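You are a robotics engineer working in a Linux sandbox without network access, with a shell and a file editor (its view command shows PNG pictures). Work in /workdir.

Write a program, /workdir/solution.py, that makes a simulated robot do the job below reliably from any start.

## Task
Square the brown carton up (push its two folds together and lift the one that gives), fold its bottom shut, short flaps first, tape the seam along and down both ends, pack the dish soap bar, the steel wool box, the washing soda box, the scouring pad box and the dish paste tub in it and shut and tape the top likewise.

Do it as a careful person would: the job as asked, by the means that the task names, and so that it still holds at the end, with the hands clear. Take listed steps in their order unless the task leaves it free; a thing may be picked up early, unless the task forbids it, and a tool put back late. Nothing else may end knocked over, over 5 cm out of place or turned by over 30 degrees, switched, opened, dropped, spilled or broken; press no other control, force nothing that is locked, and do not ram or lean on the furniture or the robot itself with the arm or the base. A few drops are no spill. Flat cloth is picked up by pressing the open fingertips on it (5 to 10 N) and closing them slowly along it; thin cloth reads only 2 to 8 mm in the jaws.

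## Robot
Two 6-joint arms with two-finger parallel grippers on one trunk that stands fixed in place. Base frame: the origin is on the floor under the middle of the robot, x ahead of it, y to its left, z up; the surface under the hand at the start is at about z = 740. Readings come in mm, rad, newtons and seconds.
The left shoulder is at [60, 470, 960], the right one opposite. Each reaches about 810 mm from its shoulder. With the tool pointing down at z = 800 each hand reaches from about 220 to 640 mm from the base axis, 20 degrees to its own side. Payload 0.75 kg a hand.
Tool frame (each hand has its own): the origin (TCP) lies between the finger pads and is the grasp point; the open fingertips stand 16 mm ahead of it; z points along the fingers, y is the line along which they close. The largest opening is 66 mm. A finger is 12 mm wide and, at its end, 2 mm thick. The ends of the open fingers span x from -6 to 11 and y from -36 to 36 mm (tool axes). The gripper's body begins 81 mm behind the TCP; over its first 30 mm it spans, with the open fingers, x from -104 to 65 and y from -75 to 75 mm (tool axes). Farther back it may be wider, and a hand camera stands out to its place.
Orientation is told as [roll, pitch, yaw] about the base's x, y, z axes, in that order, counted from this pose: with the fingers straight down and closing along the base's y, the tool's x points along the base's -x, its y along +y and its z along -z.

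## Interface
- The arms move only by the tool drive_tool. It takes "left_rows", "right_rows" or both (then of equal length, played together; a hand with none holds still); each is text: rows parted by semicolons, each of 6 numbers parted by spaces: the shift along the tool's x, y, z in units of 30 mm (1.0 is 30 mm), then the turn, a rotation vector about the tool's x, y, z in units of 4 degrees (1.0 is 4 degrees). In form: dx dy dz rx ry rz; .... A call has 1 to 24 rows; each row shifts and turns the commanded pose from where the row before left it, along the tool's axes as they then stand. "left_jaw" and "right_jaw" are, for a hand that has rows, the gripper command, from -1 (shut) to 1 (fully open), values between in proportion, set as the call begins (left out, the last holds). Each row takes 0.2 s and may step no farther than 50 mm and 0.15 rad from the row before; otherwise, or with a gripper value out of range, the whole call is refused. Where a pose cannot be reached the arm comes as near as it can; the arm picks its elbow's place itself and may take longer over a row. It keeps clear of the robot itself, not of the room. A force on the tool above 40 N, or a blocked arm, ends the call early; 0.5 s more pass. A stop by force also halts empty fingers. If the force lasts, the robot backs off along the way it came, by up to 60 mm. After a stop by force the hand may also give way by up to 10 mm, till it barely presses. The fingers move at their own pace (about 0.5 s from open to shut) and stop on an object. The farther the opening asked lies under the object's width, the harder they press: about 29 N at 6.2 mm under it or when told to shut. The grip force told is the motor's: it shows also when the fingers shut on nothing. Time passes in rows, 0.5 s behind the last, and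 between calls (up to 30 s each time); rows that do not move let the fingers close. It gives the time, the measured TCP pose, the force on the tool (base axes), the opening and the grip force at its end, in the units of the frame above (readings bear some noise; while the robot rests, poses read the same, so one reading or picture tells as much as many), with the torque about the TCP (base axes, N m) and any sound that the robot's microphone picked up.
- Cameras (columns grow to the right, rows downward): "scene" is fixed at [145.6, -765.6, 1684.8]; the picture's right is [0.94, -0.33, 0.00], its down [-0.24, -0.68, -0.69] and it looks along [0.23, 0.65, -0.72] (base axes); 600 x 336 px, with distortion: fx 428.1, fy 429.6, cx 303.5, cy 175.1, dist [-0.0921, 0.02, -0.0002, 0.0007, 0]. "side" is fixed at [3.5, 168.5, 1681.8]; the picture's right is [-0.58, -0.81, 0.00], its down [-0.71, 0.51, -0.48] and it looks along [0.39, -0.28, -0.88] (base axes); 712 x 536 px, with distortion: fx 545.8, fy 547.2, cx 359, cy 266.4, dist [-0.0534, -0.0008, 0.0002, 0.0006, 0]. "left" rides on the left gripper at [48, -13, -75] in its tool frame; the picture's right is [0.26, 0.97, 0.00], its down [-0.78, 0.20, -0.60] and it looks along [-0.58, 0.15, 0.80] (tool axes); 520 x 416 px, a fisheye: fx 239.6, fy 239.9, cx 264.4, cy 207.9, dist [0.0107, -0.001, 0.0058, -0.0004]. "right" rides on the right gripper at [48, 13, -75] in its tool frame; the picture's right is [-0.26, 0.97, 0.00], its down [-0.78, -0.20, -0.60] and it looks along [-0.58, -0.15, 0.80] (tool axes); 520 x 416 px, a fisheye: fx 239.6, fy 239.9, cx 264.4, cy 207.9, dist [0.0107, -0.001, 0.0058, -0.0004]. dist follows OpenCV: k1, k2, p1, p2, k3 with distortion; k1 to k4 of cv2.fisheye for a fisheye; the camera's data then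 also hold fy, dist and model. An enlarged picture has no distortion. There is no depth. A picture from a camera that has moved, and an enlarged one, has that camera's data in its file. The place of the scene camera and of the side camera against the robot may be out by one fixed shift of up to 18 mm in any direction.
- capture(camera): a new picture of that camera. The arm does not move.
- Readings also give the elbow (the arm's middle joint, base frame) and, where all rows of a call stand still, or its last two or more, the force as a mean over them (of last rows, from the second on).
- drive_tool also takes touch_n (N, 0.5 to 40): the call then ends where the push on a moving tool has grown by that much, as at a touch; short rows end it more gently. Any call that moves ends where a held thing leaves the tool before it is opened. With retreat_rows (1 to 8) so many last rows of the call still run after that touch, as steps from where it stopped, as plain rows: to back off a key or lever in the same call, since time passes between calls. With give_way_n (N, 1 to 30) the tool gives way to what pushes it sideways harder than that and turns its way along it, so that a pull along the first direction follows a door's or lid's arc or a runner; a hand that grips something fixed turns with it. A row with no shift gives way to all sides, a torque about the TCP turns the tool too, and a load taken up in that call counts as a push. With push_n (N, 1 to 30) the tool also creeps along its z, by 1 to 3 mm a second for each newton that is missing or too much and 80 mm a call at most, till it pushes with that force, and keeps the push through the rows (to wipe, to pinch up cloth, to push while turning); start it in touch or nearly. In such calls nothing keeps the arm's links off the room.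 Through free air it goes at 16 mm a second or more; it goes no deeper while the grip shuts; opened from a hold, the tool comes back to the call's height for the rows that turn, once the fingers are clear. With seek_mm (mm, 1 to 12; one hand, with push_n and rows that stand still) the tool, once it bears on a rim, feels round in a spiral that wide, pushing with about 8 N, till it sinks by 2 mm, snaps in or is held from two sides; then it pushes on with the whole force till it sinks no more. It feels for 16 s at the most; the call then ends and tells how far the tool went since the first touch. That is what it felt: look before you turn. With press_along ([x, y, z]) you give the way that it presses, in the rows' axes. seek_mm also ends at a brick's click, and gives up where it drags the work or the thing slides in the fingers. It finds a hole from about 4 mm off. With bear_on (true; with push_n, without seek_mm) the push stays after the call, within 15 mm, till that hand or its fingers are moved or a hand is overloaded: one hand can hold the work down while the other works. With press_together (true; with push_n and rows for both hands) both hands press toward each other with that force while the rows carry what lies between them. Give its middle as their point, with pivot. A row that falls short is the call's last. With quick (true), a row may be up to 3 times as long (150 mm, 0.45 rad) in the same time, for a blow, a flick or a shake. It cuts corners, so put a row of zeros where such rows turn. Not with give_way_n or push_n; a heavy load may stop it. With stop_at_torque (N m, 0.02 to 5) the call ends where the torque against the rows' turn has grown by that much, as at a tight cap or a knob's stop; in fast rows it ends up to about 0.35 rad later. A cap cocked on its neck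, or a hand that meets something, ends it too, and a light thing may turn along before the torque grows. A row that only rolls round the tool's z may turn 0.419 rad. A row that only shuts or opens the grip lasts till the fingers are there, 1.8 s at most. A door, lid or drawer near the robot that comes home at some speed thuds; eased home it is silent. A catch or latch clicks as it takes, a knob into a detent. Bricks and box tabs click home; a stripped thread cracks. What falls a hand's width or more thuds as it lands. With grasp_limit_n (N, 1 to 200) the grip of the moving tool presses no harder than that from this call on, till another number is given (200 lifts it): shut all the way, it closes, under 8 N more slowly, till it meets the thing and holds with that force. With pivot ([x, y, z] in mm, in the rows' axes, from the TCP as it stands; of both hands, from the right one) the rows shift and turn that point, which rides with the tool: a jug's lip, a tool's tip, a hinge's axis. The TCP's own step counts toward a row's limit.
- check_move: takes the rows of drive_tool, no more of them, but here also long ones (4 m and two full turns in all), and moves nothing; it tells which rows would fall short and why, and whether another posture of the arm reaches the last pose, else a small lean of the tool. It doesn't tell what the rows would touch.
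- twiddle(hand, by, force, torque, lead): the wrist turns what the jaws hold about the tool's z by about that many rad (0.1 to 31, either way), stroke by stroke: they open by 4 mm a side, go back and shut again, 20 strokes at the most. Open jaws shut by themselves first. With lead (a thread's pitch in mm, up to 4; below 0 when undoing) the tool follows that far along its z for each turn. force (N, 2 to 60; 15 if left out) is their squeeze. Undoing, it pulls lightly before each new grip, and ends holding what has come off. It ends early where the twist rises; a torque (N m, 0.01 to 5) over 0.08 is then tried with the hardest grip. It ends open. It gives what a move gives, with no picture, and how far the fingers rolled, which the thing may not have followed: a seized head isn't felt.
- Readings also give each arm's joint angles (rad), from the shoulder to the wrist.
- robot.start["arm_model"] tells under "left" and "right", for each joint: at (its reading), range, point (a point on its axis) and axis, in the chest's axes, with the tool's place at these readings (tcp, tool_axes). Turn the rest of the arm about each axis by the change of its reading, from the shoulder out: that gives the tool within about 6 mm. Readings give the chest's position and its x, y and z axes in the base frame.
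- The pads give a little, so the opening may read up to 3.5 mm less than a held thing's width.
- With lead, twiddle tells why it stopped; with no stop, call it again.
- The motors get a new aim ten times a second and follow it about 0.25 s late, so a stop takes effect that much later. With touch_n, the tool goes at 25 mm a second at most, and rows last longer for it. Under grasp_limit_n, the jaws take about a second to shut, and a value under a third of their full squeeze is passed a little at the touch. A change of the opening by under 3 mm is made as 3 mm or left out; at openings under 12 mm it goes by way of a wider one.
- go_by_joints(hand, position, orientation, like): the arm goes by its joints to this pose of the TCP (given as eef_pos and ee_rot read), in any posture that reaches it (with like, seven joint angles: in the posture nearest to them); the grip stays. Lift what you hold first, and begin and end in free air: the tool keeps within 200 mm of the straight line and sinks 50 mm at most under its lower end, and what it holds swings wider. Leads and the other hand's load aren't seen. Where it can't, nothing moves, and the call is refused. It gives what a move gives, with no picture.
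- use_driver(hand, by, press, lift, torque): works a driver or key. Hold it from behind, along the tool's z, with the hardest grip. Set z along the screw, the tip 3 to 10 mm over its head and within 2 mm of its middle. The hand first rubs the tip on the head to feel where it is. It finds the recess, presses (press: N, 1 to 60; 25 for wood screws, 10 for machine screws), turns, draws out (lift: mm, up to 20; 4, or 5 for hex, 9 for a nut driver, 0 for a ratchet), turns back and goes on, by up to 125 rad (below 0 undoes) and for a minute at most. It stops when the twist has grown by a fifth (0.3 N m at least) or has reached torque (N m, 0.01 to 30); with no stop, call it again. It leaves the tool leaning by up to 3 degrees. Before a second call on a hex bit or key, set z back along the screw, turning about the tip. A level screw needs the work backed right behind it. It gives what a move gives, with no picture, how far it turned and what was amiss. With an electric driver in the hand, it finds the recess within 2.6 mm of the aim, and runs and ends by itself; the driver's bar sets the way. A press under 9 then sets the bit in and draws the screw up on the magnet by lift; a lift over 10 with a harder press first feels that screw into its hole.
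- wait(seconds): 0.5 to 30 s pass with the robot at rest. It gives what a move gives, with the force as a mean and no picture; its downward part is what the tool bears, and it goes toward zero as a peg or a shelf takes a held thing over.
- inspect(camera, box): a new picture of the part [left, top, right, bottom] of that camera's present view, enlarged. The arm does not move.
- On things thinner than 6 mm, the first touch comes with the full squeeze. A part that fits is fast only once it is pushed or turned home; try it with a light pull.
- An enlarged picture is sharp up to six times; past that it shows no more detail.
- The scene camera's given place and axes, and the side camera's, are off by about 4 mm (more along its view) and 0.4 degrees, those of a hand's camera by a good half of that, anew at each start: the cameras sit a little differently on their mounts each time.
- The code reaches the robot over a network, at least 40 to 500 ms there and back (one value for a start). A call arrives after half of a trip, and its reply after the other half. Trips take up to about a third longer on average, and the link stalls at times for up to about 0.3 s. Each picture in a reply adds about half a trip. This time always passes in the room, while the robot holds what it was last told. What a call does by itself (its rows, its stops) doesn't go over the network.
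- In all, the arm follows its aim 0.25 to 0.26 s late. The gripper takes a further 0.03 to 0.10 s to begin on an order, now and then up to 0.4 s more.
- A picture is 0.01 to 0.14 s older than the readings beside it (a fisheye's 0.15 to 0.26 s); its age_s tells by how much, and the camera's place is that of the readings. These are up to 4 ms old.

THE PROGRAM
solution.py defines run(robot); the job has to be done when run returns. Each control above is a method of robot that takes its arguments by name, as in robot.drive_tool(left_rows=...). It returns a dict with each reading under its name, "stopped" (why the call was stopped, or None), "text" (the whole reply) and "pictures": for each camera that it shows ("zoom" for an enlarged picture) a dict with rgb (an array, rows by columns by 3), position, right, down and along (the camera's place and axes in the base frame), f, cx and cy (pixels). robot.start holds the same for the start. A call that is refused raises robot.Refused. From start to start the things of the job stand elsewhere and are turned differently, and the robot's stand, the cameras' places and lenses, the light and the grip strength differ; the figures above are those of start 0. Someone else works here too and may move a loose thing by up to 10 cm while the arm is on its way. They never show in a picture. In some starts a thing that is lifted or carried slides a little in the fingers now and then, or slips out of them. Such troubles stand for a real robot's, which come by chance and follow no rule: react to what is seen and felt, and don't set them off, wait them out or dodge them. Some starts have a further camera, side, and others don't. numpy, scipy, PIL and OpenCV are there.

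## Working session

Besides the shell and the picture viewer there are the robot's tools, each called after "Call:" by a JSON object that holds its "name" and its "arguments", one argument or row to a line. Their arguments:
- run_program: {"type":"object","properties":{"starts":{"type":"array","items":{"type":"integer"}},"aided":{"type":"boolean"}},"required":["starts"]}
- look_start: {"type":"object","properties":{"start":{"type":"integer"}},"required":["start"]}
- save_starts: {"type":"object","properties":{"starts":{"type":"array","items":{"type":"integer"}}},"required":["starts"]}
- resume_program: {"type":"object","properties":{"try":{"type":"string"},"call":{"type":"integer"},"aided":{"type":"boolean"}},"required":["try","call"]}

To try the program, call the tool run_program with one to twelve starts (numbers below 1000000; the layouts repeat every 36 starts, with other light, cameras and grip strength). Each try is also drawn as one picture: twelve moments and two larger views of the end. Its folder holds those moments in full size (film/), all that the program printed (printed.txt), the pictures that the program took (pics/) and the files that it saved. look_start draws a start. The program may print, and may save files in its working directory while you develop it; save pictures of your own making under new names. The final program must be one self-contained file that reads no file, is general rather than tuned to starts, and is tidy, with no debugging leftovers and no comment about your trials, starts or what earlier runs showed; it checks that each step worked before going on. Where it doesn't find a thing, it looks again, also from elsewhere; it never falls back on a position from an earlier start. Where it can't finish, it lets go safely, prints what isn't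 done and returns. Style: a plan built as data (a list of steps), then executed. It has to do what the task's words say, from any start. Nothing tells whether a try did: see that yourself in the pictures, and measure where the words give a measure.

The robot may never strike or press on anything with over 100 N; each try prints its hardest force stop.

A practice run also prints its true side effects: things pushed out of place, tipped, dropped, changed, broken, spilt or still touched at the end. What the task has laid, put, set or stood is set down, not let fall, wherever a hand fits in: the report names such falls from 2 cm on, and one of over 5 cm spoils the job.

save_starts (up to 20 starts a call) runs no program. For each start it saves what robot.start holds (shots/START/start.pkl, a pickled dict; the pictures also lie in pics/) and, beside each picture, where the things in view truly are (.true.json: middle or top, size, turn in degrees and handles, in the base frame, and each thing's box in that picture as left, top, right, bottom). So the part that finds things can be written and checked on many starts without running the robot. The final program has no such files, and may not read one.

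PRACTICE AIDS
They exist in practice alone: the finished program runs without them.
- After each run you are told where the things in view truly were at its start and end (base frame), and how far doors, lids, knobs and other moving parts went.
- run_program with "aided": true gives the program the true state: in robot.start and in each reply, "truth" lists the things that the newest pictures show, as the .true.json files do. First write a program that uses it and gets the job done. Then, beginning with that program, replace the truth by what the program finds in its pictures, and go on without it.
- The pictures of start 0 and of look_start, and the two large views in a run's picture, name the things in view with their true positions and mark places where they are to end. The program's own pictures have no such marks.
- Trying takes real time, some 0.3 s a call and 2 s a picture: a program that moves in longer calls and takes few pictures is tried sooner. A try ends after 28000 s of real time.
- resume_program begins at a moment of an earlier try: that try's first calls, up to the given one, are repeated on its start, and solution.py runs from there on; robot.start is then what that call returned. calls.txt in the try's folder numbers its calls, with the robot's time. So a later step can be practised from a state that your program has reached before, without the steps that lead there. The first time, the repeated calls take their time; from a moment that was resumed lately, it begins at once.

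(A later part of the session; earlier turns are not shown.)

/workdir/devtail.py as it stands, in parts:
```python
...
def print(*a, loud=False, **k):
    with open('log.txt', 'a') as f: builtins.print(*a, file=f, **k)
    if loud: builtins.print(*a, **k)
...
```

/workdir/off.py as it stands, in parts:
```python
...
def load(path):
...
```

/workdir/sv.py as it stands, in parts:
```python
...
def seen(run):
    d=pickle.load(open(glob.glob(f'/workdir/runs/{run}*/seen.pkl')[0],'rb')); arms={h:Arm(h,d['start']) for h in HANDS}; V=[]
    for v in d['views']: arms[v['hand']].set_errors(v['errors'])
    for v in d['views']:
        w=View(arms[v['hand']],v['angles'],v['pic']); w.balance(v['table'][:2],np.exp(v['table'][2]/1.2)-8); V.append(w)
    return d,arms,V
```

```bash
cd /workdir; python3 - <<'E'
import pickle,glob,numpy as np
for r in ('1395','1050','1241'):
    d=pickle.load(open(f'runs/076_start{r}/seen.pkl','rb'))
    print(r)
    last=None
    for n,T in d['truth']:
        for t in T:
            if 'gun' in t['name']:
                k={a:b for a,b in t.items() if a not in('name','box','size')}
                if k!=last: print(' ',n,k)
                last=k
E
```

```text
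1395
  4 {'centre': [662.0, 23.0, 769.0], 'yaw': 87.0, 'tilt': 0, 'foot_top_z': [740.0, 798.0], 'handles': [[675.0, -71.0, 769.0]]}
  135 {'centre': [642.0, 27.0, 769.0], 'yaw': 64.0, 'tilt': 0, 'foot_top_z': [740.0, 798.0], 'handles': [[617.0, -65.0, 769.0]]}
  146 {'centre': [641.0, 27.0, 769.0], 'yaw': 64.0, 'tilt': 0, 'foot_top_z': [740.0, 799.0], 'handles': [[616.0, -65.0, 769.0]]}
  148 {'centre': [615.0, -18.0, 769.0], 'yaw': 61.0, 'tilt': 0, 'foot_top_z': [740.0, 798.0], 'handles': [[586.0, -109.0, 769.0]]}
  191 {'centre': [615.0, -18.0, 769.0], 'yaw': 61.0, 'tilt': 0, 'foot_top_z': [740.0, 798.0], 'handles': [[585.0, -108.0, 769.0]]}
  193 {'centre': [574.0, -94.0, 859.0], 'yaw': 62.0, 'tilt': 42, 'foot_top_z': [735.0, 983.0], 'handles': [[556.0, -163.0, 922.0]]}
  194 {'centre': [543.0, -152.0, 981.0], 'yaw': 61.0, 'tilt': 57, 'foot_top_z': [836.0, 1125.0], 'handles': [[534.0, -205.0, 1059.0]]}
  195 {'centre': [450.0, -163.0, 1009.0], 'yaw': 46.0, 'tilt': 57, 'foot_top_z': [864.0, 1154.0], 'handles': [[427.0, -212.0, 1088.0]]}
  196 {'centre': [431.0, -183.0, 1000.0], 'yaw': 45.0, 'tilt': 78, 'foot_top_z': [843.0, 1156.0], 'handles': [[429.0, -209.0, 1091.0]]}
  197 {'centre': [430.0, -183.0, 1000.0], 'yaw': 44.0, 'tilt': 78, 'foot_top_z': [843.0, 1157.0], 'handles': [[428.0, -209.0, 1092.0]]}
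  198 {'centre': [430.0, -184.0, 1000.0], 'yaw': 43.0, 'tilt': 78, 'foot_top_z': [843.0, 1157.0], 'handles': [[428.0, -209.0, 1092.0]]}
  201 {'centre': [438.0, -175.0, 998.0], 'yaw': 45.0, 'tilt': 69, 'foot_top_z': [844.0, 1152.0], 'handles': [[427.0, -211.0, 1086.0]]}
  202 {'centre': [438.0, -177.0, 998.0], 'yaw': 44.0, 'tilt': 70, 'foot_top_z': [844.0, 1153.0], 'handles': [[427.0, -212.0, 1086.0]]}
  207 {'centre': [438.0, -177.0, 999.0], 'yaw': 44.0, 'tilt': 70, 'foot_top_z': [844.0, 1153.0], 'handles': [[427.0, -212.0, 1087.0]]}
  208 {'centre': [330.0, -64.0, 1104.0], 'yaw': 132.0, 'tilt': 89, 'foot_top_z': [939.0, 1269.0], 'handles': [[359.0, -94.0, 1189.0]]}
  209 {'centre': [236.0, 115.0, 1095.0], 'yaw': 131.0, 'tilt': 89, 'foot_top_z': [929.0, 1260.0], 'handles': [[267.0, 83.0, 1179.0]]}
  210 {'centre': [222.0, 132.0, 999.0], 'yaw': 120.0, 'tilt': 88, 'foot_top_z': [840.0, 1159.0], 'handles': [[239.0, 112.0, 1091.0]]}
  211 {'centre': [222.0, 131.0, 999.0], 'yaw': 120.0, 'tilt': 88, 'foot_top_z': [840.0, 1159.0], 'handles': [[239.0, 112.0, 1091.0]]}
  212 {'centre': [224.0, 132.0, 991.0], 'yaw': 128.0, 'tilt': 89, 'foot_top_z': [833.0, 1150.0], 'handles': [[241.0, 114.0, 1083.0]]}
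  213 {'centre': [223.0, 133.0, 994.0], 'yaw': 129.0, 'tilt': 89, 'foot_top_z': [835.0, 1153.0], 'handles': [[241.0, 114.0, 1086.0]]}
  214 {'centre': [247.0, 109.0, 1014.0], 'yaw': 135.0, 'tilt': 91, 'foot_top_z': [850.0, 1177.0], 'handles': [[272.0, 82.0, 1102.0]]}
  215 {'centre': [247.0, 109.0, 1014.0], 'yaw': 135.0, 'tilt': 91, 'foot_top_z': [851.0, 1178.0], 'handles': [[272.0, 82.0, 1102.0]]}
  216 {'centre': [272.0, 88.0, 1056.0], 'yaw': 135.0, 'tilt': 92, 'foot_top_z': [890.0, 1223.0], 'handles': [[310.0, 49.0, 1135.0]]}
  217 {'centre': [272.0, 88.0, 1057.0], 'yaw': 135.0, 'tilt': 92, 'foot_top_z': [890.0, 1223.0], 'handles': [[310.0, 49.0, 1135.0]]}
  218 {'centre': [278.0, 85.0, 1084.0], 'yaw': 131.0, 'tilt': 89, 'foot_top_z': [917.0, 1250.0], 'handles': [[312.0, 48.0, 1165.0]]}
  220 {'centre': [279.0, 83.0, 1088.0], 'yaw': 130.0, 'tilt': 88, 'foot_top_z': [921.0, 1254.0], 'handles': [[312.0, 46.0, 1169.0]]}
  221 {'centre': [296.0, 65.0, 1074.0], 'yaw': 126.0, 'tilt': 88, 'foot_top_z': [910.0, 1238.0], 'handles': [[320.0, 37.0, 1162.0]]}
  224 {'centre': [345.0, 18.0, 1076.0], 'yaw': 129.0, 'tilt': 88, 'foot_top_z': [909.0, 1242.0], 'handles': [[376.0, -17.0, 1159.0]]}
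  225 {'centre': [387.0, -27.0, 1075.0], 'yaw': 131.0, 'tilt': 88, 'foot_top_z': [909.0, 1241.0], 'handles': [[424.0, -67.0, 1152.0]]}
  227 {'centre': [435.0, -68.0, 1068.0], 'yaw': 133.0, 'tilt': 89, 'foot_top_z': [908.0, 1228.0], 'handles': [[485.0, -119.0, 1131.0]]}
  228 {'centre': [482.0, -115.0, 1044.0], 'yaw': 134.0, 'tilt': 89, 'foot_top_z': [887.0, 1201.0], 'handles': [[534.0, -168.0, 1103.0]]}
  230 {'centre': [546.0, -169.0, 985.0], 'yaw': 133.0, 'tilt': 89, 'foot_top_z': [899.0, 1071.0], 'handles': [[611.0, -237.0, 983.0]]}
  232 {'centre': [545.0, -165.0, 978.0], 'yaw': 134.0, 'tilt': 90, 'foot_top_z': [893.0, 1063.0], 'handles': [[611.0, -234.0, 975.0]]}
  233 {'centre': [542.0, -166.0, 970.0], 'yaw': 135.0, 'tilt': 91, 'foot_top_z': [882.0, 1058.0], 'handles': [[609.0, -234.0, 969.0]]}
  234 {'centre': [541.0, -166.0, 966.0], 'yaw': 135.0, 'tilt': 92, 'foot_top_z': [879.0, 1053.0], 'handles': [[607.0, -234.0, 964.0]]}
  235 {'centre': [518.0, -150.0, 953.0], 'yaw': 135.0, 'tilt': 90, 'foot_top_z': [851.0, 1054.0], 'handles': [[585.0, -217.0, 961.0]]}
  237 {'centre': [515.0, -150.0, 918.0], 'yaw': 135.0, 'tilt': 88, 'foot_top_z': [813.0, 1023.0], 'handles': [[583.0, -216.0, 929.0]]}
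  239 {'centre': [519.0, -148.0, 979.0], 'yaw': 135.0, 'tilt': 88, 'foot_top_z': [821.0, 1137.0], 'handles': [[571.0, -199.0, 1039.0]]}
  240 {'centre': [512.0, -142.0, 1030.0], 'yaw': 131.0, 'tilt': 89, 'foot_top_z': [866.0, 1193.0], 'handles': [[538.0, -168.0, 1118.0]]}
  241 {'centre': [513.0, -142.0, 1030.0], 'yaw': 131.0, 'tilt': 88, 'foot_top_z': [866.0, 1194.0], 'handles': [[538.0, -168.0, 1118.0]]}
  242 {'centre': [513.0, -142.0, 1032.0], 'yaw': 129.0, 'tilt': 88, 'foot_top_z': [868.0, 1196.0], 'handles': [[538.0, -168.0, 1120.0]]}
  243 {'centre': [513.0, -141.0, 1034.0], 'yaw': 127.0, 'tilt': 88, 'foot_top_z': [870.0, 1197.0], 'handles': [[537.0, -168.0, 1122.0]]}
  244 {'centre': [607.0, -42.0, 927.0], 'yaw': 56.0, 'tilt': 67, 'foot_top_z': [771.0, 1082.0], 'handles': [[601.0, -81.0, 1013.0]]}
  245 {'centre': [611.0, -35.0, 886.0], 'yaw': 56.0, 'tilt': 69, 'foot_top_z': [731.0, 1042.0], 'handles': [[607.0, -72.0, 974.0]]}
  246 {'centre': [602.0, -51.0, 868.0], 'yaw': 57.0, 'tilt': 50, 'foot_top_z': [728.0, 1007.0], 'handles': [[584.0, -111.0, 940.0]]}
  247 {'centre': [613.0, -23.0, 812.0], 'yaw': 61.0, 'tilt': 18, 'foot_top_z': [734.0, 890.0], 'handles': [[586.0, -109.0, 842.0]]}
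  248 {'centre': [620.0, -16.0, 769.0], 'yaw': 62.0, 'tilt': 1, 'foot_top_z': [740.0, 799.0], 'handles': [[592.0, -107.0, 769.0]]}
  249 {'centre': [621.0, -16.0, 769.0], 'yaw': 62.0, 'tilt': 0, 'foot_top_z': [740.0, 798.0], 'handles': [[592.0, -107.0, 769.0]]}
  503 {'centre': [620.0, -16.0, 769.0], 'yaw': 61.0, 'tilt': 0, 'foot_top_z': [740.0, 798.0], 'handles': [[591.0, -106.0, 769.0]]}
  505 {'centre': [581.0, -90.0, 858.0], 'yaw': 62.0, 'tilt': 41, 'foot_top_z': [734.0, 981.0], 'handles': [[563.0, -160.0, 920.0]]}
  506 {'centre': [550.0, -149.0, 980.0], 'yaw': 61.0, 'tilt': 57, 'foot_top_z': [834.0, 1125.0], 'handles': [[541.0, -202.0, 1058.0]]}
  507 {'centre': [447.0, -167.0, 1005.0], 'yaw': 45.0, 'tilt': 60, 'foot_top_z': [857.0, 1153.0], 'handles': [[427.0, -212.0, 1086.0]]}
  508 {'centre': [430.0, -184.0, 997.0], 'yaw': 44.0, 'tilt': 78, 'foot_top_z': [841.0, 1154.0], 'handles': [[428.0, -210.0, 1089.0]]}
  509 {'centre': [430.0, -184.0, 998.0], 'yaw': 43.0, 'tilt': 78, 'foot_top_z': [841.0, 1155.0], 'handles': [[428.0, -210.0, 1089.0]]}
  510 {'centre': [429.0, -183.0, 998.0], 'yaw': 44.0, 'tilt': 77, 'foot_top_z': [842.0, 1155.0], 'handles': [[427.0, -210.0, 1090.0]]}
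  512 {'centre': [429.0, -183.0, 999.0], 'yaw': 44.0, 'tilt': 77, 'foot_top_z': [842.0, 1155.0], 'handles': [[427.0, -210.0, 1090.0]]}
  513 {'centre': [437.0, -174.0, 998.0], 'yaw': 45.0, 'tilt': 68, 'foot_top_z': [844.0, 1152.0], 'handles': [[425.0, -211.0, 1085.0]]}
  514 {'centre': [437.0, -177.0, 997.0], 'yaw': 44.0, 'tilt': 70, 'foot_top_z': [842.0, 1152.0], 'handles': [[426.0, -212.0, 1085.0]]}
  516 {'centre': [437.0, -178.0, 997.0], 'yaw': 44.0, 'tilt': 70, 'foot_top_z': [842.0, 1151.0], 'handles': [[426.0, -212.0, 1085.0]]}
  517 {'centre': [437.0, -178.0, 997.0], 'yaw': 44.0, 'tilt': 70, 'foot_top_z': [842.0, 1152.0], 'handles': [[426.0, -212.0, 1085.0]]}
  520 {'centre': [335.0, -61.0, 1032.0], 'yaw': 121.0, 'tilt': 86, 'foot_top_z': [866.0, 1199.0], 'handles': [[361.0, -96.0, 1117.0]]}
  521 {'centre': [241.0, 120.0, 1025.0], 'yaw': 121.0, 'tilt': 86, 'foot_top_z': [858.0, 1192.0], 'handles': [[268.0, 84.0, 1109.0]]}
  522 {'centre': [228.0, 135.0, 926.0], 'yaw': 96.0, 'tilt': 86, 'foot_top_z': [766.0, 1086.0], 'handles': [[241.0, 112.0, 1017.0]]}
  523 {'centre': [228.0, 135.0, 926.0], 'yaw': 96.0, 'tilt': 86, 'foot_top_z': [765.0, 1086.0], 'handles': [[241.0, 112.0, 1017.0]]}
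  524 {'centre': [229.0, 136.0, 923.0], 'yaw': 97.0, 'tilt': 86, 'foot_top_z': [763.0, 1083.0], 'handles': [[242.0, 113.0, 1015.0]]}
  525 {'centre': [247.0, 110.0, 941.0], 'yaw': 131.0, 'tilt': 91, 'foot_top_z': [777.0, 1105.0], 'handles': [[271.0, 81.0, 1029.0]]}
  526 {'centre': [247.0, 110.0, 941.0], 'yaw': 131.0, 'tilt': 91, 'foot_top_z': [778.0, 1105.0], 'handles': [[271.0, 81.0, 1029.0]]}
  527 {'centre': [273.0, 90.0, 985.0], 'yaw': 134.0, 'tilt': 93, 'foot_top_z': [818.0, 1152.0], 'handles': [[309.0, 49.0, 1063.0]]}
  529 {'centre': [277.0, 79.0, 1011.0], 'yaw': 137.0, 'tilt': 91, 'foot_top_z': [845.0, 1177.0], 'handles': [[312.0, 45.0, 1093.0]]}
  531 {'centre': [278.0, 80.0, 1014.0], 'yaw': 136.0, 'tilt': 91, 'foot_top_z': [848.0, 1180.0], 'handles': [[313.0, 45.0, 1096.0]]}
  532 {'centre': [280.0, 82.0, 1019.0], 'yaw': 134.0, 'tilt': 90, 'foot_top_z': [853.0, 1185.0], 'handles': [[314.0, 47.0, 1100.0]]}
  533 {'centre': [280.0, 81.0, 1019.0], 'yaw': 134.0, 'tilt': 90, 'foot_top_z': [853.0, 1184.0], 'handles': [[314.0, 46.0, 1100.0]]}
  534 {'centre': [297.0, 62.0, 1005.0], 'yaw': 134.0, 'tilt': 90, 'foot_top_z': [842.0, 1168.0], 'handles': [[322.0, 37.0, 1093.0]]}
  536 {'centre': [297.0, 63.0, 1005.0], 'yaw': 135.0, 'tilt': 90, 'foot_top_z': [842.0, 1168.0], 'handles': [[322.0, 37.0, 1093.0]]}
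  537 {'centre': [343.0, 14.0, 1006.0], 'yaw': 135.0, 'tilt': 90, 'foot_top_z': [841.0, 1172.0], 'handles': [[375.0, -18.0, 1090.0]]}
  538 {'centre': [382.0, -27.0, 1006.0], 'yaw': 136.0, 'tilt': 90, 'foot_top_z': [840.0, 1171.0], 'handles': [[422.0, -66.0, 1083.0]]}
  539 {'centre': [382.0, -27.0, 1006.0], 'yaw': 136.0, 'tilt': 90, 'foot_top_z': [840.0, 1171.0], 'handles': [[422.0, -66.0, 1082.0]]}
  540 {'centre': [428.0, -71.0, 998.0], 'yaw': 136.0, 'tilt': 90, 'foot_top_z': [839.0, 1156.0], 'handles': [[480.0, -121.0, 1059.0]]}
  541 {'centre': [476.0, -120.0, 969.0], 'yaw': 135.0, 'tilt': 90, 'foot_top_z': [810.0, 1127.0], 'handles': [[527.0, -170.0, 1030.0]]}
  543 {'centre': [541.0, -167.0, 906.0], 'yaw': 135.0, 'tilt': 90, 'foot_top_z': [816.0, 997.0], 'handles': [[607.0, -235.0, 907.0]]}
  544 {'centre': [541.0, -167.0, 907.0], 'yaw': 135.0, 'tilt': 90, 'foot_top_z': [816.0, 997.0], 'handles': [[608.0, -235.0, 907.0]]}
  545 {'centre': [539.0, -166.0, 898.0], 'yaw': 134.0, 'tilt': 92, 'foot_top_z': [808.0, 987.0], 'handles': [[605.0, -234.0, 897.0]]}
  546 {'centre': [540.0, -166.0, 898.0], 'yaw': 134.0, 'tilt': 92, 'foot_top_z': [806.0, 991.0], 'handles': [[606.0, -235.0, 900.0]]}
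  547 {'centre': [518.0, -150.0, 893.0], 'yaw': 134.0, 'tilt': 90, 'foot_top_z': [792.0, 995.0], 'handles': [[583.0, -219.0, 902.0]]}
  549 {'centre': [516.0, -149.0, 850.0], 'yaw': 135.0, 'tilt': 89, 'foot_top_z': [745.0, 956.0], 'handles': [[583.0, -216.0, 861.0]]}
  550 {'centre': [516.0, -148.0, 850.0], 'yaw': 135.0, 'tilt': 89, 'foot_top_z': [744.0, 956.0], 'handles': [[583.0, -215.0, 861.0]]}
  551 {'centre': [515.0, -152.0, 914.0], 'yaw': 134.0, 'tilt': 89, 'foot_top_z': [758.0, 1070.0], 'handles': [[569.0, -206.0, 971.0]]}
  552 {'centre': [506.0, -145.0, 968.0], 'yaw': 129.0, 'tilt': 88, 'foot_top_z': [805.0, 1132.0], 'handles': [[531.0, -172.0, 1056.0]]}
  553 {'centre': [506.0, -145.0, 969.0], 'yaw': 128.0, 'tilt': 88, 'foot_top_z': [805.0, 1133.0], 'handles': [[531.0, -172.0, 1057.0]]}
  554 {'centre': [507.0, -145.0, 970.0], 'yaw': 127.0, 'tilt': 88, 'foot_top_z': [806.0, 1134.0], 'handles': [[531.0, -172.0, 1058.0]]}
  555 {'centre': [507.0, -144.0, 972.0], 'yaw': 126.0, 'tilt': 88, 'foot_top_z': [808.0, 1136.0], 'handles': [[531.0, -172.0, 1060.0]]}
  556 {'centre': [482.0, -207.0, 789.0], 'yaw': 50.0, 'tilt': 90, 'foot_top_z': [676.0, 903.0], 'handles': [[422.0, -279.0, 772.0]]}
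  562 {'centre': [497.0, -190.0, 804.0], 'yaw': 50.0, 'tilt': 90, 'foot_top_z': [736.0, 871.0], 'handles': [[437.0, -261.0, 824.0]]}
  563 {'centre': [500.0, -183.0, 817.0], 'yaw': 50.0, 'tilt': 90, 'foot_top_z': [697.0, 936.0], 'handles': [[450.0, -243.0, 871.0]]}
  565 {'centre': [485.0, -189.0, 817.0], 'yaw': 43.0, 'tilt': 90, 'foot_top_z': [694.0, 940.0], 'handles': [[430.0, -242.0, 873.0]]}
1050
  4 {'centre': [663.0, 40.0, 769.0], 'yaw': 92.0, 'tilt': 0, 'foot_top_z': [740.0, 798.0], 'handles': [[684.0, -53.0, 769.0]]}
  186 {'centre': [637.0, 45.0, 769.0], 'yaw': 66.0, 'tilt': 0, 'foot_top_z': [740.0, 798.0], 'handles': [[615.0, -47.0, 769.0]]}
  197 {'centre': [638.0, 45.0, 769.0], 'yaw': 66.0, 'tilt': 0, 'foot_top_z': [740.0, 799.0], 'handles': [[616.0, -48.0, 770.0]]}
  199 {'centre': [603.0, -14.0, 769.0], 'yaw': 62.0, 'tilt': 0, 'foot_top_z': [740.0, 799.0], 'handles': [[574.0, -105.0, 770.0]]}
  200 {'centre': [603.0, -14.0, 769.0], 'yaw': 62.0, 'tilt': 0, 'foot_top_z': [740.0, 798.0], 'handles': [[574.0, -105.0, 769.0]]}
  240 {'centre': [603.0, -14.0, 769.0], 'yaw': 62.0, 'tilt': 0, 'foot_top_z': [740.0, 798.0], 'handles': [[575.0, -105.0, 769.0]]}
  242 {'centre': [563.0, -87.0, 860.0], 'yaw': 63.0, 'tilt': 42, 'foot_top_z': [735.0, 985.0], 'handles': [[547.0, -156.0, 923.0]]}
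  243 {'centre': [533.0, -150.0, 978.0], 'yaw': 61.0, 'tilt': 62, 'foot_top_z': [828.0, 1128.0], 'handles': [[527.0, -196.0, 1061.0]]}
  244 {'centre': [453.0, -161.0, 1005.0], 'yaw': 46.0, 'tilt': 63, 'foot_top_z': [855.0, 1156.0], 'handles': [[436.0, -204.0, 1089.0]]}
  245 {'centre': [435.0, -180.0, 998.0], 'yaw': 44.0, 'tilt': 82, 'foot_top_z': [841.0, 1155.0], 'handles': [[438.0, -201.0, 1091.0]]}
  246 {'centre': [435.0, -180.0, 998.0], 'yaw': 44.0, 'tilt': 82, 'foot_top_z': [842.0, 1155.0], 'handles': [[438.0, -201.0, 1091.0]]}
  247 {'centre': [436.0, -180.0, 998.0], 'yaw': 42.0, 'tilt': 81, 'foot_top_z': [841.0, 1155.0], 'handles': [[438.0, -201.0, 1090.0]]}
< truncated lines 113-129 >
... 63.0, 1074.0], 'yaw': 145.0, 'tilt': 92, 'foot_top_z': [910.0, 1238.0], 'handles': [[325.0, 40.0, 1162.0]]}
  274 {'centre': [344.0, 15.0, 1076.0], 'yaw': 141.0, 'tilt': 91, 'foot_top_z': [910.0, 1241.0], 'handles': [[379.0, -15.0, 1159.0]]}
  275 {'centre': [384.0, -24.0, 1074.0], 'yaw': 139.0, 'tilt': 91, 'foot_top_z': [909.0, 1240.0], 'handles': [[427.0, -62.0, 1150.0]]}
  277 {'centre': [435.0, -66.0, 1066.0], 'yaw': 138.0, 'tilt': 90, 'foot_top_z': [908.0, 1224.0], 'handles': [[489.0, -115.0, 1127.0]]}
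  278 {'centre': [488.0, -112.0, 1035.0], 'yaw': 134.0, 'tilt': 89, 'foot_top_z': [875.0, 1194.0], 'handles': [[537.0, -164.0, 1097.0]]}
  280 {'centre': [552.0, -161.0, 977.0], 'yaw': 133.0, 'tilt': 91, 'foot_top_z': [886.0, 1069.0], 'handles': [[616.0, -231.0, 979.0]]}
  282 {'centre': [551.0, -159.0, 971.0], 'yaw': 134.0, 'tilt': 91, 'foot_top_z': [879.0, 1062.0], 'handles': [[616.0, -229.0, 972.0]]}
  283 {'centre': [548.0, -159.0, 967.0], 'yaw': 134.0, 'tilt': 92, 'foot_top_z': [873.0, 1060.0], 'handles': [[614.0, -227.0, 969.0]]}
  284 {'centre': [519.0, -146.0, 952.0], 'yaw': 137.0, 'tilt': 86, 'foot_top_z': [845.0, 1059.0], 'handles': [[589.0, -210.0, 963.0]]}
  285 {'centre': [519.0, -146.0, 952.0], 'yaw': 137.0, 'tilt': 86, 'foot_top_z': [845.0, 1059.0], 'handles': [[589.0, -209.0, 963.0]]}
  286 {'centre': [518.0, -145.0, 915.0], 'yaw': 137.0, 'tilt': 86, 'foot_top_z': [807.0, 1024.0], 'handles': [[588.0, -208.0, 928.0]]}
  288 {'centre': [522.0, -146.0, 976.0], 'yaw': 137.0, 'tilt': 87, 'foot_top_z': [818.0, 1134.0], 'handles': [[578.0, -196.0, 1035.0]]}
  289 {'centre': [518.0, -132.0, 1033.0], 'yaw': 120.0, 'tilt': 86, 'foot_top_z': [868.0, 1198.0], 'handles': [[541.0, -162.0, 1120.0]]}
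  290 {'centre': [518.0, -132.0, 1033.0], 'yaw': 120.0, 'tilt': 86, 'foot_top_z': [868.0, 1198.0], 'handles': [[541.0, -162.0, 1121.0]]}
  291 {'centre': [518.0, -132.0, 1035.0], 'yaw': 119.0, 'tilt': 86, 'foot_top_z': [870.0, 1200.0], 'handles': [[541.0, -161.0, 1122.0]]}
  292 {'centre': [518.0, -131.0, 1036.0], 'yaw': 118.0, 'tilt': 86, 'foot_top_z': [871.0, 1201.0], 'handles': [[541.0, -161.0, 1124.0]]}
  293 {'centre': [597.0, -31.0, 926.0], 'yaw': 58.0, 'tilt': 66, 'foot_top_z': [772.0, 1081.0], 'handles': [[592.0, -71.0, 1012.0]]}
  294 {'centre': [601.0, -23.0, 886.0], 'yaw': 58.0, 'tilt': 68, 'foot_top_z': [731.0, 1041.0], 'handles': [[597.0, -62.0, 973.0]]}
  295 {'centre': [593.0, -43.0, 868.0], 'yaw': 58.0, 'tilt': 50, 'foot_top_z': [729.0, 1008.0], 'handles': [[577.0, -102.0, 941.0]]}
  296 {'centre': [604.0, -14.0, 812.0], 'yaw': 62.0, 'tilt': 19, 'foot_top_z': [733.0, 891.0], 'handles': [[578.0, -101.0, 843.0]]}
  297 {'centre': [609.0, -7.0, 769.0], 'yaw': 63.0, 'tilt': 0, 'foot_top_z': [740.0, 799.0], 'handles': [[581.0, -98.0, 769.0]]}
  298 {'centre': [609.0, -7.0, 769.0], 'yaw': 63.0, 'tilt': 0, 'foot_top_z': [740.0, 798.0], 'handles': [[582.0, -98.0, 769.0]]}
  587 {'centre': [609.0, -7.0, 769.0], 'yaw': 63.0, 'tilt': 0, 'foot_top_z': [740.0, 798.0], 'handles': [[581.0, -98.0, 769.0]]}
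  589 {'centre': [570.0, -78.0, 863.0], 'yaw': 63.0, 'tilt': 44, 'foot_top_z': [735.0, 991.0], 'handles': [[555.0, -145.0, 928.0]]}
  590 {'centre': [538.0, -137.0, 985.0], 'yaw': 62.0, 'tilt': 62, 'foot_top_z': [835.0, 1135.0], 'handles': [[533.0, -184.0, 1068.0]]}
  591 {'centre': [442.0, -169.0, 1008.0], 'yaw': 47.0, 'tilt': 66, 'foot_top_z': [856.0, 1160.0], 'handles': [[429.0, -209.0, 1093.0]]}
  592 {'centre': [431.0, -181.0, 1003.0], 'yaw': 46.0, 'tilt': 77, 'foot_top_z': [847.0, 1160.0], 'handles': [[430.0, -207.0, 1095.0]]}
  593 {'centre': [431.0, -181.0, 1003.0], 'yaw': 46.0, 'tilt': 77, 'foot_top_z': [847.0, 1160.0], 'handles': [[429.0, -207.0, 1095.0]]}
  594 {'centre': [431.0, -181.0, 1003.0], 'yaw': 46.0, 'tilt': 77, 'foot_top_z': [847.0, 1160.0], 'handles': [[429.0, -208.0, 1095.0]]}
  597 {'centre': [441.0, -178.0, 1003.0], 'yaw': 44.0, 'tilt': 70, 'foot_top_z': [848.0, 1159.0], 'handles': [[431.0, -212.0, 1092.0]]}
  598 {'centre': [437.0, -182.0, 1002.0], 'yaw': 42.0, 'tilt': 74, 'foot_top_z': [845.0, 1159.0], 'handles': [[431.0, -211.0, 1092.0]]}
  600 {'centre': [438.0, -183.0, 1002.0], 'yaw': 42.0, 'tilt': 74, 'foot_top_z': [845.0, 1159.0], 'handles': [[431.0, -212.0, 1092.0]]}
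  604 {'centre': [322.0, -61.0, 1032.0], 'yaw': 134.0, 'tilt': 89, 'foot_top_z': [868.0, 1197.0], 'handles': [[350.0, -89.0, 1119.0]]}
  605 {'centre': [234.0, 106.0, 1020.0], 'yaw': 133.0, 'tilt': 89, 'foot_top_z': [855.0, 1185.0], 'handles': [[264.0, 77.0, 1106.0]]}
  606 {'centre': [221.0, 120.0, 924.0], 'yaw': 122.0, 'tilt': 89, 'foot_top_z': [766.0, 1081.0], 'handles': [[237.0, 104.0, 1016.0]]}
  608 {'centre': [221.0, 120.0, 925.0], 'yaw': 123.0, 'tilt': 89, 'foot_top_z': [768.0, 1082.0], 'handles': [[237.0, 104.0, 1017.0]]}
  609 {'centre': [239.0, 97.0, 949.0], 'yaw': 146.0, 'tilt': 94, 'foot_top_z': [785.0, 1114.0], 'handles': [[266.0, 72.0, 1037.0]]}
  610 {'centre': [239.0, 97.0, 950.0], 'yaw': 146.0, 'tilt': 94, 'foot_top_z': [785.0, 1114.0], 'handles': [[266.0, 72.0, 1037.0]]}
  611 {'centre': [265.0, 73.0, 998.0], 'yaw': 141.0, 'tilt': 95, 'foot_top_z': [831.0, 1166.0], 'handles': [[305.0, 36.0, 1076.0]]}
  613 {'centre': [266.0, 66.0, 1018.0], 'yaw': 143.0, 'tilt': 92, 'foot_top_z': [852.0, 1184.0], 'handles': [[303.0, 37.0, 1100.0]]}
  615 {'centre': [270.0, 62.0, 1019.0], 'yaw': 145.0, 'tilt': 92, 'foot_top_z': [853.0, 1186.0], 'handles': [[308.0, 33.0, 1102.0]]}
  616 {'centre': [270.0, 65.0, 1023.0], 'yaw': 143.0, 'tilt': 92, 'foot_top_z': [857.0, 1189.0], 'handles': [[308.0, 35.0, 1105.0]]}
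  617 {'centre': [269.0, 64.0, 1017.0], 'yaw': 144.0, 'tilt': 92, 'foot_top_z': [851.0, 1184.0], 'handles': [[307.0, 34.0, 1099.0]]}
  618 {'centre': [282.0, 52.0, 1007.0], 'yaw': 154.0, 'tilt': 95, 'foot_top_z': [840.0, 1173.0], 'handles': [[319.0, 28.0, 1091.0]]}
  620 {'centre': [271.0, 63.0, 1014.0], 'yaw': 149.0, 'tilt': 94, 'foot_top_z': [846.0, 1181.0], 'handles': [[311.0, 35.0, 1096.0]]}
  621 {'centre': [271.0, 63.0, 1014.0], 'yaw': 149.0, 'tilt': 94, 'foot_top_z': [847.0, 1181.0], 'handles': [[311.0, 35.0, 1096.0]]}
  622 {'centre': [280.0, 53.0, 1007.0], 'yaw': 154.0, 'tilt': 95, 'foot_top_z': [840.0, 1174.0], 'handles': [[318.0, 29.0, 1090.0]]}
  624 {'centre': [270.0, 62.0, 1014.0], 'yaw': 151.0, 'tilt': 94, 'foot_top_z': [847.0, 1182.0], 'handles': [[310.0, 35.0, 1096.0]]}
  626 {'centre': [279.0, 53.0, 1007.0], 'yaw': 157.0, 'tilt': 97, 'foot_top_z': [839.0, 1174.0], 'handles': [[320.0, 29.0, 1089.0]]}
  629 {'centre': [280.0, 53.0, 1007.0], 'yaw': 157.0, 'tilt': 97, 'foot_top_z': [839.0, 1174.0], 'handles': [[320.0, 29.0, 1089.0]]}
  630 {'centre': [280.0, 53.0, 1007.0], 'yaw': 158.0, 'tilt': 98, 'foot_top_z': [839.0, 1174.0], 'handles': [[321.0, 29.0, 1089.0]]}
  632 {'centre': [352.0, -49.0, 1035.0], 'yaw': 163.0, 'tilt': 97, 'foot_top_z': [868.0, 1202.0], 'handles': [[390.0, -69.0, 1120.0]]}
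  633 {'centre': [438.0, -176.0, 1043.0], 'yaw': 156.0, 'tilt': 95, 'foot_top_z': [876.0, 1210.0], 'handles': [[477.0, -199.0, 1127.0]]}
  634 {'centre': [600.0, -38.0, 939.0], 'yaw': 61.0, 'tilt': 74, 'foot_top_z': [783.0, 1095.0], 'handles': [[603.0, -69.0, 1029.0]]}
  635 {'centre': [605.0, -33.0, 892.0], 'yaw': 61.0, 'tilt': 76, 'foot_top_z': [736.0, 1049.0], 'handles': [[609.0, -61.0, 983.0]]}
  636 {'centre': [603.0, -53.0, 877.0], 'yaw': 59.0, 'tilt': 57, 'foot_top_z': [731.0, 1023.0], 'handles': [[592.0, -106.0, 956.0]]}
  637 {'centre': [619.0, -20.0, 820.0], 'yaw': 61.0, 'tilt': 22, 'foot_top_z': [735.0, 906.0], 'handles': [[592.0, -104.0, 856.0]]}
  638 {'centre': [619.0, -12.0, 769.0], 'yaw': 62.0, 'tilt': 0, 'foot_top_z': [740.0, 798.0], 'handles': [[591.0, -102.0, 769.0]]}
  639 {'centre': [620.0, -12.0, 769.0], 'yaw': 62.0, 'tilt': 0, 'foot_top_z': [740.0, 798.0], 'handles': [[591.0, -102.0, 769.0]]}
  673 {'centre': [578.0, -81.0, 861.0], 'yaw': 62.0, 'tilt': 43, 'foot_top_z': [735.0, 987.0], 'handles': [[561.0, -150.0, 924.0]]}
  674 {'centre': [544.0, -143.0, 981.0], 'yaw': 62.0, 'tilt': 61, 'foot_top_z': [832.0, 1130.0], 'handles': [[538.0, -190.0, 1063.0]]}
  675 {'centre': [454.0, -163.0, 1003.0], 'yaw': 50.0, 'tilt': 64, 'foot_top_z': [852.0, 1155.0], 'handles': [[441.0, -205.0, 1088.0]]}
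  676 {'centre': [442.0, -177.0, 998.0], 'yaw': 49.0, 'tilt': 78, 'foot_top_z': [842.0, 1155.0], 'handles': [[442.0, -203.0, 1090.0]]}
  678 {'centre': [441.0, -177.0, 998.0], 'yaw': 49.0, 'tilt': 78, 'foot_top_z': [842.0, 1155.0], 'handles': [[442.0, -203.0, 1090.0]]}
  680 {'centre': [441.0, -177.0, 998.0], 'yaw': 49.0, 'tilt': 78, 'foot_top_z': [842.0, 1155.0], 'handles': [[441.0, -203.0, 1090.0]]}
  681 {'centre': [455.0, -171.0, 1002.0], 'yaw': 47.0, 'tilt': 69, 'foot_top_z': [847.0, 1157.0], 'handles': [[445.0, -207.0, 1090.0]]}
  682 {'centre': [451.0, -176.0, 1001.0], 'yaw': 45.0, 'tilt': 73, 'foot_top_z': [844.0, 1158.0], 'handles': [[446.0, -207.0, 1091.0]]}
  683 {'centre': [451.0, -177.0, 1001.0], 'yaw': 45.0, 'tilt': 73, 'foot_top_z': [844.0, 1158.0], 'handles': [[446.0, -207.0, 1091.0]]}
  684 {'centre': [451.0, -178.0, 1000.0], 'yaw': 45.0, 'tilt': 74, 'foot_top_z': [843.0, 1157.0], 'handles': [[445.0, -207.0, 1090.0]]}
  688 {'centre': [341.0, -69.0, 1031.0], 'yaw': 137.0, 'tilt': 89, 'foot_top_z': [867.0, 1196.0], 'handles': [[371.0, -95.0, 1118.0]]}
  689 {'centre': [234.0, 102.0, 1020.0], 'yaw': 136.0, 'tilt': 89, 'foot_top_z': [855.0, 1185.0], 'handles': [[265.0, 74.0, 1105.0]]}
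  690 {'centre': [220.0, 117.0, 925.0], 'yaw': 124.0, 'tilt': 89, 'foot_top_z': [767.0, 1082.0], 'handles': [[236.0, 101.0, 1017.0]]}
  692 {'centre': [219.0, 116.0, 925.0], 'yaw': 135.0, 'tilt': 90, 'foot_top_z': [767.0, 1082.0], 'handles': [[237.0, 100.0, 1017.0]]}
  693 {'centre': [219.0, 118.0, 927.0], 'yaw': 134.0, 'tilt': 90, 'foot_top_z': [769.0, 1086.0], 'handles': [[237.0, 102.0, 1019.0]]}
  694 {'centre': [240.0, 95.0, 950.0], 'yaw': 146.0, 'tilt': 93, 'foot_top_z': [786.0, 1115.0], 'handles': [[268.0, 71.0, 1038.0]]}
  696 {'centre': [267.0, 72.0, 999.0], 'yaw': 142.0, 'tilt': 94, 'foot_top_z': [832.0, 1166.0], 'handles': [[309.0, 37.0, 1077.0]]}
  697 {'centre': [268.0, 72.0, 999.0], 'yaw': 142.0, 'tilt': 94, 'foot_top_z': [832.0, 1166.0], 'handles': [[309.0, 37.0, 1077.0]]}
  698 {'centre': [270.0, 69.0, 1022.0], 'yaw': 141.0, 'tilt': 90, 'foot_top_z': [857.0, 1188.0], 'handles': [[307.0, 38.0, 1104.0]]}
  700 {'centre': [269.0, 63.0, 1018.0], 'yaw': 144.0, 'tilt': 91, 'foot_top_z': [852.0, 1184.0], 'handles': [[307.0, 33.0, 1100.0]]}
  701 {'centre': [273.0, 65.0, 1022.0], 'yaw': 141.0, 'tilt': 90, 'foot_top_z': [856.0, 1188.0], 'handles': [[310.0, 34.0, 1104.0]]}
  702 {'centre': [273.0, 64.0, 1022.0], 'yaw': 141.0, 'tilt': 90, 'foot_top_z': [856.0, 1188.0], 'handles': [[311.0, 34.0, 1104.0]]}
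  703 {'centre': [294.0, 51.0, 1005.0], 'yaw': 146.0, 'tilt': 91, 'foot_top_z': [841.0, 1169.0], 'handles': [[324.0, 29.0, 1093.0]]}
  706 {'centre': [345.0, 6.0, 1006.0], 'yaw': 142.0, 'tilt': 90, 'foot_top_z': [841.0, 1172.0], 'handles': [[381.0, -23.0, 1089.0]]}
  707 {'centre': [385.0, -29.0, 1005.0], 'yaw': 142.0, 'tilt': 90, 'foot_top_z': [840.0, 1170.0], 'handles': [[431.0, -65.0, 1080.0]]}
  708 {'centre': [385.0, -29.0, 1005.0], 'yaw': 142.0, 'tilt': 90, 'foot_top_z': [840.0, 1170.0], 'handles': [[432.0, -65.0, 1080.0]]}
  709 {'centre': [439.0, -74.0, 999.0], 'yaw': 141.0, 'tilt': 90, 'foot_top_z': [839.0, 1158.0], 'handles': [[495.0, -118.0, 1062.0]]}
  710 {'centre': [490.0, -118.0, 975.0], 'yaw': 141.0, 'tilt': 90, 'foot_top_z': [816.0, 1133.0], 'handles': [[546.0, -164.0, 1036.0]]}
  712 {'centre': [554.0, -167.0, 924.0], 'yaw': 139.0, 'tilt': 88, 'foot_top_z': [828.0, 1020.0], 'handles': [[626.0, -229.0, 928.0]]}
  713 {'centre': [551.0, -169.0, 910.0], 'yaw': 140.0, 'tilt': 88, 'foot_top_z': [813.0, 1007.0], 'handles': [[624.0, -229.0, 915.0]]}
  714 {'centre': [551.0, -169.0, 910.0], 'yaw': 140.0, 'tilt': 88, 'foot_top_z': [813.0, 1006.0], 'handles': [[624.0, -229.0, 914.0]]}
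  715 {'centre': [554.0, -174.0, 917.0], 'yaw': 139.0, 'tilt': 86, 'foot_top_z': [821.0, 1013.0], 'handles': [[626.0, -235.0, 921.0]]}
  716 {'centre': [555.0, -172.0, 922.0], 'yaw': 139.0, 'tilt': 87, 'foot_top_z': [829.0, 1016.0], 'handles': [[628.0, -233.0, 924.0]]}
  717 {'centre': [553.0, -168.0, 922.0], 'yaw': 140.0, 'tilt': 88, 'foot_top_z': [827.0, 1017.0], 'handles': [[626.0, -229.0, 925.0]]}
  718 {'centre': [526.0, -147.0, 899.0], 'yaw': 143.0, 'tilt': 85, 'foot_top_z': [794.0, 1005.0], 'handles': [[602.0, -203.0, 909.0]]}
  720 {'centre': [524.0, -147.0, 853.0], 'yaw': 143.0, 'tilt': 84, 'foot_top_z': [745.0, 961.0], 'handles': [[600.0, -202.0, 864.0]]}
  722 {'centre': [523.0, -148.0, 845.0], 'yaw': 143.0, 'tilt': 84, 'foot_top_z': [736.0, 954.0], 'handles': [[599.0, -203.0, 857.0]]}
  724 {'centre': [525.0, -150.0, 922.0], 'yaw': 143.0, 'tilt': 87, 'foot_top_z': [767.0, 1076.0], 'handles': [[588.0, -196.0, 976.0]]}
  725 {'centre': [515.0, -128.0, 981.0], 'yaw': 127.0, 'tilt': 87, 'foot_top_z': [815.0, 1146.0], 'handles': [[543.0, -158.0, 1067.0]]}
  728 {'centre': [515.0, -128.0, 981.0], 'yaw': 127.0, 'tilt': 87, 'foot_top_z': [816.0, 1147.0], 'handles': [[542.0, -158.0, 1067.0]]}
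  729 {'centre': [507.0, -31.0, 817.0], 'yaw': 52.0, 'tilt': 90, 'foot_top_z': [696.0, 938.0], 'handles': [[460.0, -92.0, 872.0]]}
  730 {'centre': [508.0, -30.0, 817.0], 'yaw': 52.0, 'tilt': 90, 'foot_top_z': [695.0, 940.0], 'handles': [[461.0, -91.0, 873.0]]}
  731 {'centre': [508.0, -30.0, 817.0], 'yaw': 52.0, 'tilt': 90, 'foot_top_z': [694.0, 940.0], 'handles': [[461.0, -91.0, 873.0]]}
1241
  4 {'centre': [661.0, -21.0, 769.0], 'yaw': 90.0, 'tilt': 0, 'foot_top_z': [740.0, 798.0], 'handles': [[678.0, -115.0, 769.0]]}
  134 {'centre': [638.0, -20.0, 769.0], 'yaw': 65.0, 'tilt': 0, 'foot_top_z': [740.0, 798.0], 'handles': [[613.0, -112.0, 769.0]]}
  136 {'centre': [637.0, -20.0, 769.0], 'yaw': 65.0, 'tilt': 0, 'foot_top_z': [740.0, 798.0], 'handles': [[613.0, -112.0, 769.0]]}
  147 {'centre': [638.0, -19.0, 769.0], 'yaw': 65.0, 'tilt': 0, 'foot_top_z': [740.0, 799.0], 'handles': [[614.0, -111.0, 769.0]]}
  149 {'centre': [622.0, -41.0, 769.0], 'yaw': 62.0, 'tilt': 0, 'foot_top_z': [740.0, 798.0], 'handles': [[593.0, -132.0, 769.0]]}
  194 {'centre': [622.0, -41.0, 769.0], 'yaw': 63.0, 'tilt': 0, 'foot_top_z': [740.0, 798.0], 'handles': [[594.0, -132.0, 769.0]]}
  196 {'centre': [613.0, -74.0, 769.0], 'yaw': 62.0, 'tilt': 0, 'foot_top_z': [740.0, 798.0], 'handles': [[584.0, -164.0, 769.0]]}
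  202 {'centre': [619.0, -68.0, 769.0], 'yaw': 64.0, 'tilt': 0, 'foot_top_z': [740.0, 798.0], 'handles': [[593.0, -159.0, 769.0]]}
  203 {'centre': [608.0, -61.0, 769.0], 'yaw': 56.0, 'tilt': 0, 'foot_top_z': [740.0, 798.0], 'handles': [[570.0, -148.0, 769.0]]}
  204 {'centre': [606.0, -62.0, 769.0], 'yaw': 54.0, 'tilt': 0, 'foot_top_z': [740.0, 798.0], 'handles': [[565.0, -148.0, 769.0]]}
```

```bash
cd /workdir && ls runs/076_start1395/pics | tail -30 | tr '\n' ' '; echo; ls runs/076_start1050/pics | tail -30 | tr '\n' ' '; sed -n '/== 14/,/== 17/p' runs/076_start1127/log.txt | cut -c1-330
```

```text
641_right.json 641_right.png 643_right.json 643_right.png 645_zoom.json 645_zoom.png 646_left.json 646_left.png 647_right.json 647_right.png 649_right.json 649_right.png 651_right.json 651_right.png 653_right.json 653_right.png 655_zoom.json 655_zoom.png 656_left.json 656_left.png 657_right.json 657_right.png 659_right.json 659_right.png 662_right.json 662_right.png 664_right.json 664_right.png 666_zoom.json 666_zoom.png 
817_right.json 817_right.png 819_right.json 819_right.png 821_zoom.json 821_zoom.png 822_left.json 822_left.png 823_right.json 823_right.png 825_right.json 825_right.png 827_right.json 827_right.png 829_right.json 829_right.png 831_zoom.json 831_zoom.png 832_left.json 832_left.png 833_right.json 833_right.png 835_right.json 835_right.png 837_right.json 837_right.png 839_right.json 839_right.png 841_zoom.json 841_zoom.png == 14 pack the dish soap bar at the left end done at call 353 t=810
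   eyes #355 scouring pad box: [623.9, -357.93, 151.32] 0.75
   eyes #361 last scouring pad box: [622.98, -354.19, 151.59] 0.67 [-0.92, 3.74]
   rig 362 reached [ 3.1 -0.9  7.8]
#367 taken: r[ 644.5 -370.4  765.5] d[-2.1 -0.  -3.5] F[ 6.  2. -0.] w48 
   eyes #369 fit: [348.34, 0.86, 179.87, -1.32, 2.98, 0.19, 0.36, 87.66, 0.0, 0.0] 0.92 159
   rig 372 reached [ 1.4 -2.4 -1.3]
#375 down: r[398.1  43.2 788. ] d[-0.4  0.6  2. ] F[-1.  1.  3.] w48 Kb=90 Fb=90 Lb=90 Rb=90 box[372.   15.5 792. ] 164 pad[-25  -7 791] y2 t40 soap[ 58 -15 762] y1 t0
#377 let go: r[397.6  43.1 786.8] d[-0.9  0.4  0.8] F[-1.  2.  3.] w64 Kb=90 Fb=90 Lb=90 Rb=90 box[372.   15.5 792. ] 164 pad[-41  11 766] y9 t0 soap[ 58 -15 762] y1 t0
== 15 pack the scouring pad box at the right end done at call 378 t=864
   eyes #380 washing soda box: [499.9, -247.5, 265.76] 0.92
   eyes #384 last washing soda box: [499.32, -247.41, 268.05] 0.73 [-0.58, 0.09]
   rig 385 reached [ 0.   1.7 -0.8]
#390 taken: r[ 500.3 -227.7  764.8] d[-1.1 -1.2 -0.8] F[ 5.  1. -0.] w44 Kb=90 Rb=90 box[371.   12.5 792. ] 163 pad[-40  11 766] y9 t0 soap[ 58 -15 762] y1 t0
   eyes #392 fit: [370.86, 9.1, 162.99, 0.16, 3.95, -1.57, -0.03, 87.45, 0.0, 0.0] 0.98 195
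TROUBLE in 16 pack the washing soda box between them : the carton has been moved call 392 t=886
#393 trouble: r[ 481.7 -237.6  875.7] d[-0.9 -1.6 -1.3] F[ 8.  3. -4.] w44 Kb=90 Rb=90 box[371.   12.5 792. ] 163 pad[-40  11 766] y9 t0 soap[ 58 -15 762] y1 t0
Could not pack the washing soda box between them: the carton has been moved
#397 set down: r[ 501.3 -223.4  764.7] d[-0.2  3.1  1.1] F[ 0. -1.  5.] w44 Kb=90 Rb=90 box[371.   12.5 792. ] 163 pad[-40  11 766] y9 t0 soap[ 58 -15 762] y1 t0
   eyes #404 fit: [370.46, 9.47, 163.27, 0.22, 1.8, -2.45, -0.02, 87.34, 0.0, 0.0] 0.97 374
#416 turned: l[315.   71.5 885.1] d[0.  0.3 1.3] F[ 2. -6. -4.] w2 Fb=90 Lb=90 box[347.    5.  794.5] 180 tilt92
   eyes #421 fit: [346.67, 2.99, 179.9, -1.89, 2.01, -2.33, 0.25, 87.53, 0.0, 0.0] 0.93 343
== 13 place it for packing done at call 421 t=936
== 14 pack the dish soap bar at the left end done at call 421 t=936
== 15 pack the scouring pad box at the right end done at call 421 t=936
   eyes #423 washing soda box: [500.42, -242.98, 266.32] 0.93
   eyes #429 last washing soda box: [500.44, -242.69, 268.17] 0.8 [0.02, 0.29]
   rig 430 reached [4.2 0.5 4.6]
#435 taken: r[ 505.6 -221.4  767.1] d[3.6 0.6 1.5] F[-2. -1. -1.] w45 Kb=90 Rb=90 box[347.   6. 792.] 180 pad[-40  11 766] y8 t0 soap[ 58 -15 762] y1 t0
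   eyes #437 fit: [346.56, 2.74, 179.85, -1.89, 3.07, -1.6, 0.08, 87.77, 0.0, 0.0] 0.96 172
   rig 440 reached [ 1.3 -1.5 -1.5]
#443 down: r[345.4  57.8 789.7] d[-1.4  6.9  9.6] F[-0.  3.  7.] w44 Kb=90 Fb=90 Lb=90 Rb=90 box[347.   5. 792.] 179 soda[  2 -30 797] y1 t41 pad[-43  17 767] y10 t7 soap[ 58 -15 762] y1 t0
#445 let go: r[348.3  51.9 780.1] d[1.6 1.1 0.1] F[2. 1. 2.] w59 Kb=90 Fb=90 Lb=90 Rb=90 box[347.   5. 792.] 179 soda[  1 -27 785] y-8 t45 pad[-49  24 766] y16 t0 soap[ 57 -15 762] y1 t0
== 16 pack the washing soda box between them done at call 446 t=986
   eyes #448 steel wool box: [428.85, -232.75, 268.81] 0.91
   eyes #453 last steel wool box: [427.81, -232.79, 270.48] 0.78 [-1.04, -0.05]
   rig 454 reached [-0.9  1.2  0.2]
#459 taken: r[ 430.5 -210.6  767.3] d[ 1.1 -1.3 -0.9] F[ 0.  1. -0.] w49 Kb=90 Rb=90 box[347.5   5.  792. ] 179 soda[ -5 -33 784] y-1 t51 pad[-49  24 766] y16 t0 soap[ 58 -15 762] y1 t0
   eyes #461 fit: [346.78, 1.73, 179.36, -1.89, 2.85, -2.05, 0.2, 87.74, 0.0, 0.0] 0.97 175
   rig 464 reached [ 1.5 -1.3 -1.8]
#469 down: r[402.8  45.5 831.9] d[1.5 0.4 6.8] F[0. 2. 4.] w49 Kb=90 Fb=90 Rb=90 box[347.5   5.  792. ] 179 soda[ -5 -33 784] y-1 t51 pad[-49  24 766] y16 t0 wool[-58 -21 827] y-2 t23 soap[ 58 -15 762] y1 t0
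#471 let go: r[403.1  44.7 830.4] d[ 1.7 -0.4  5.4] F[-1.  0.  3.] w64 Kb=90 Fb=90 Rb=90 box[347.5   5.  792. ] 179 soda[ -5 -33 784] y-1 t51 pad[-49  24 766] y16 t0 wool[-70 -26 803] y3 t21 soap[ 58 -15 762] y1 t0
== 17 pack the steel wool box on the scouring pads done at call 472 t=1034
```

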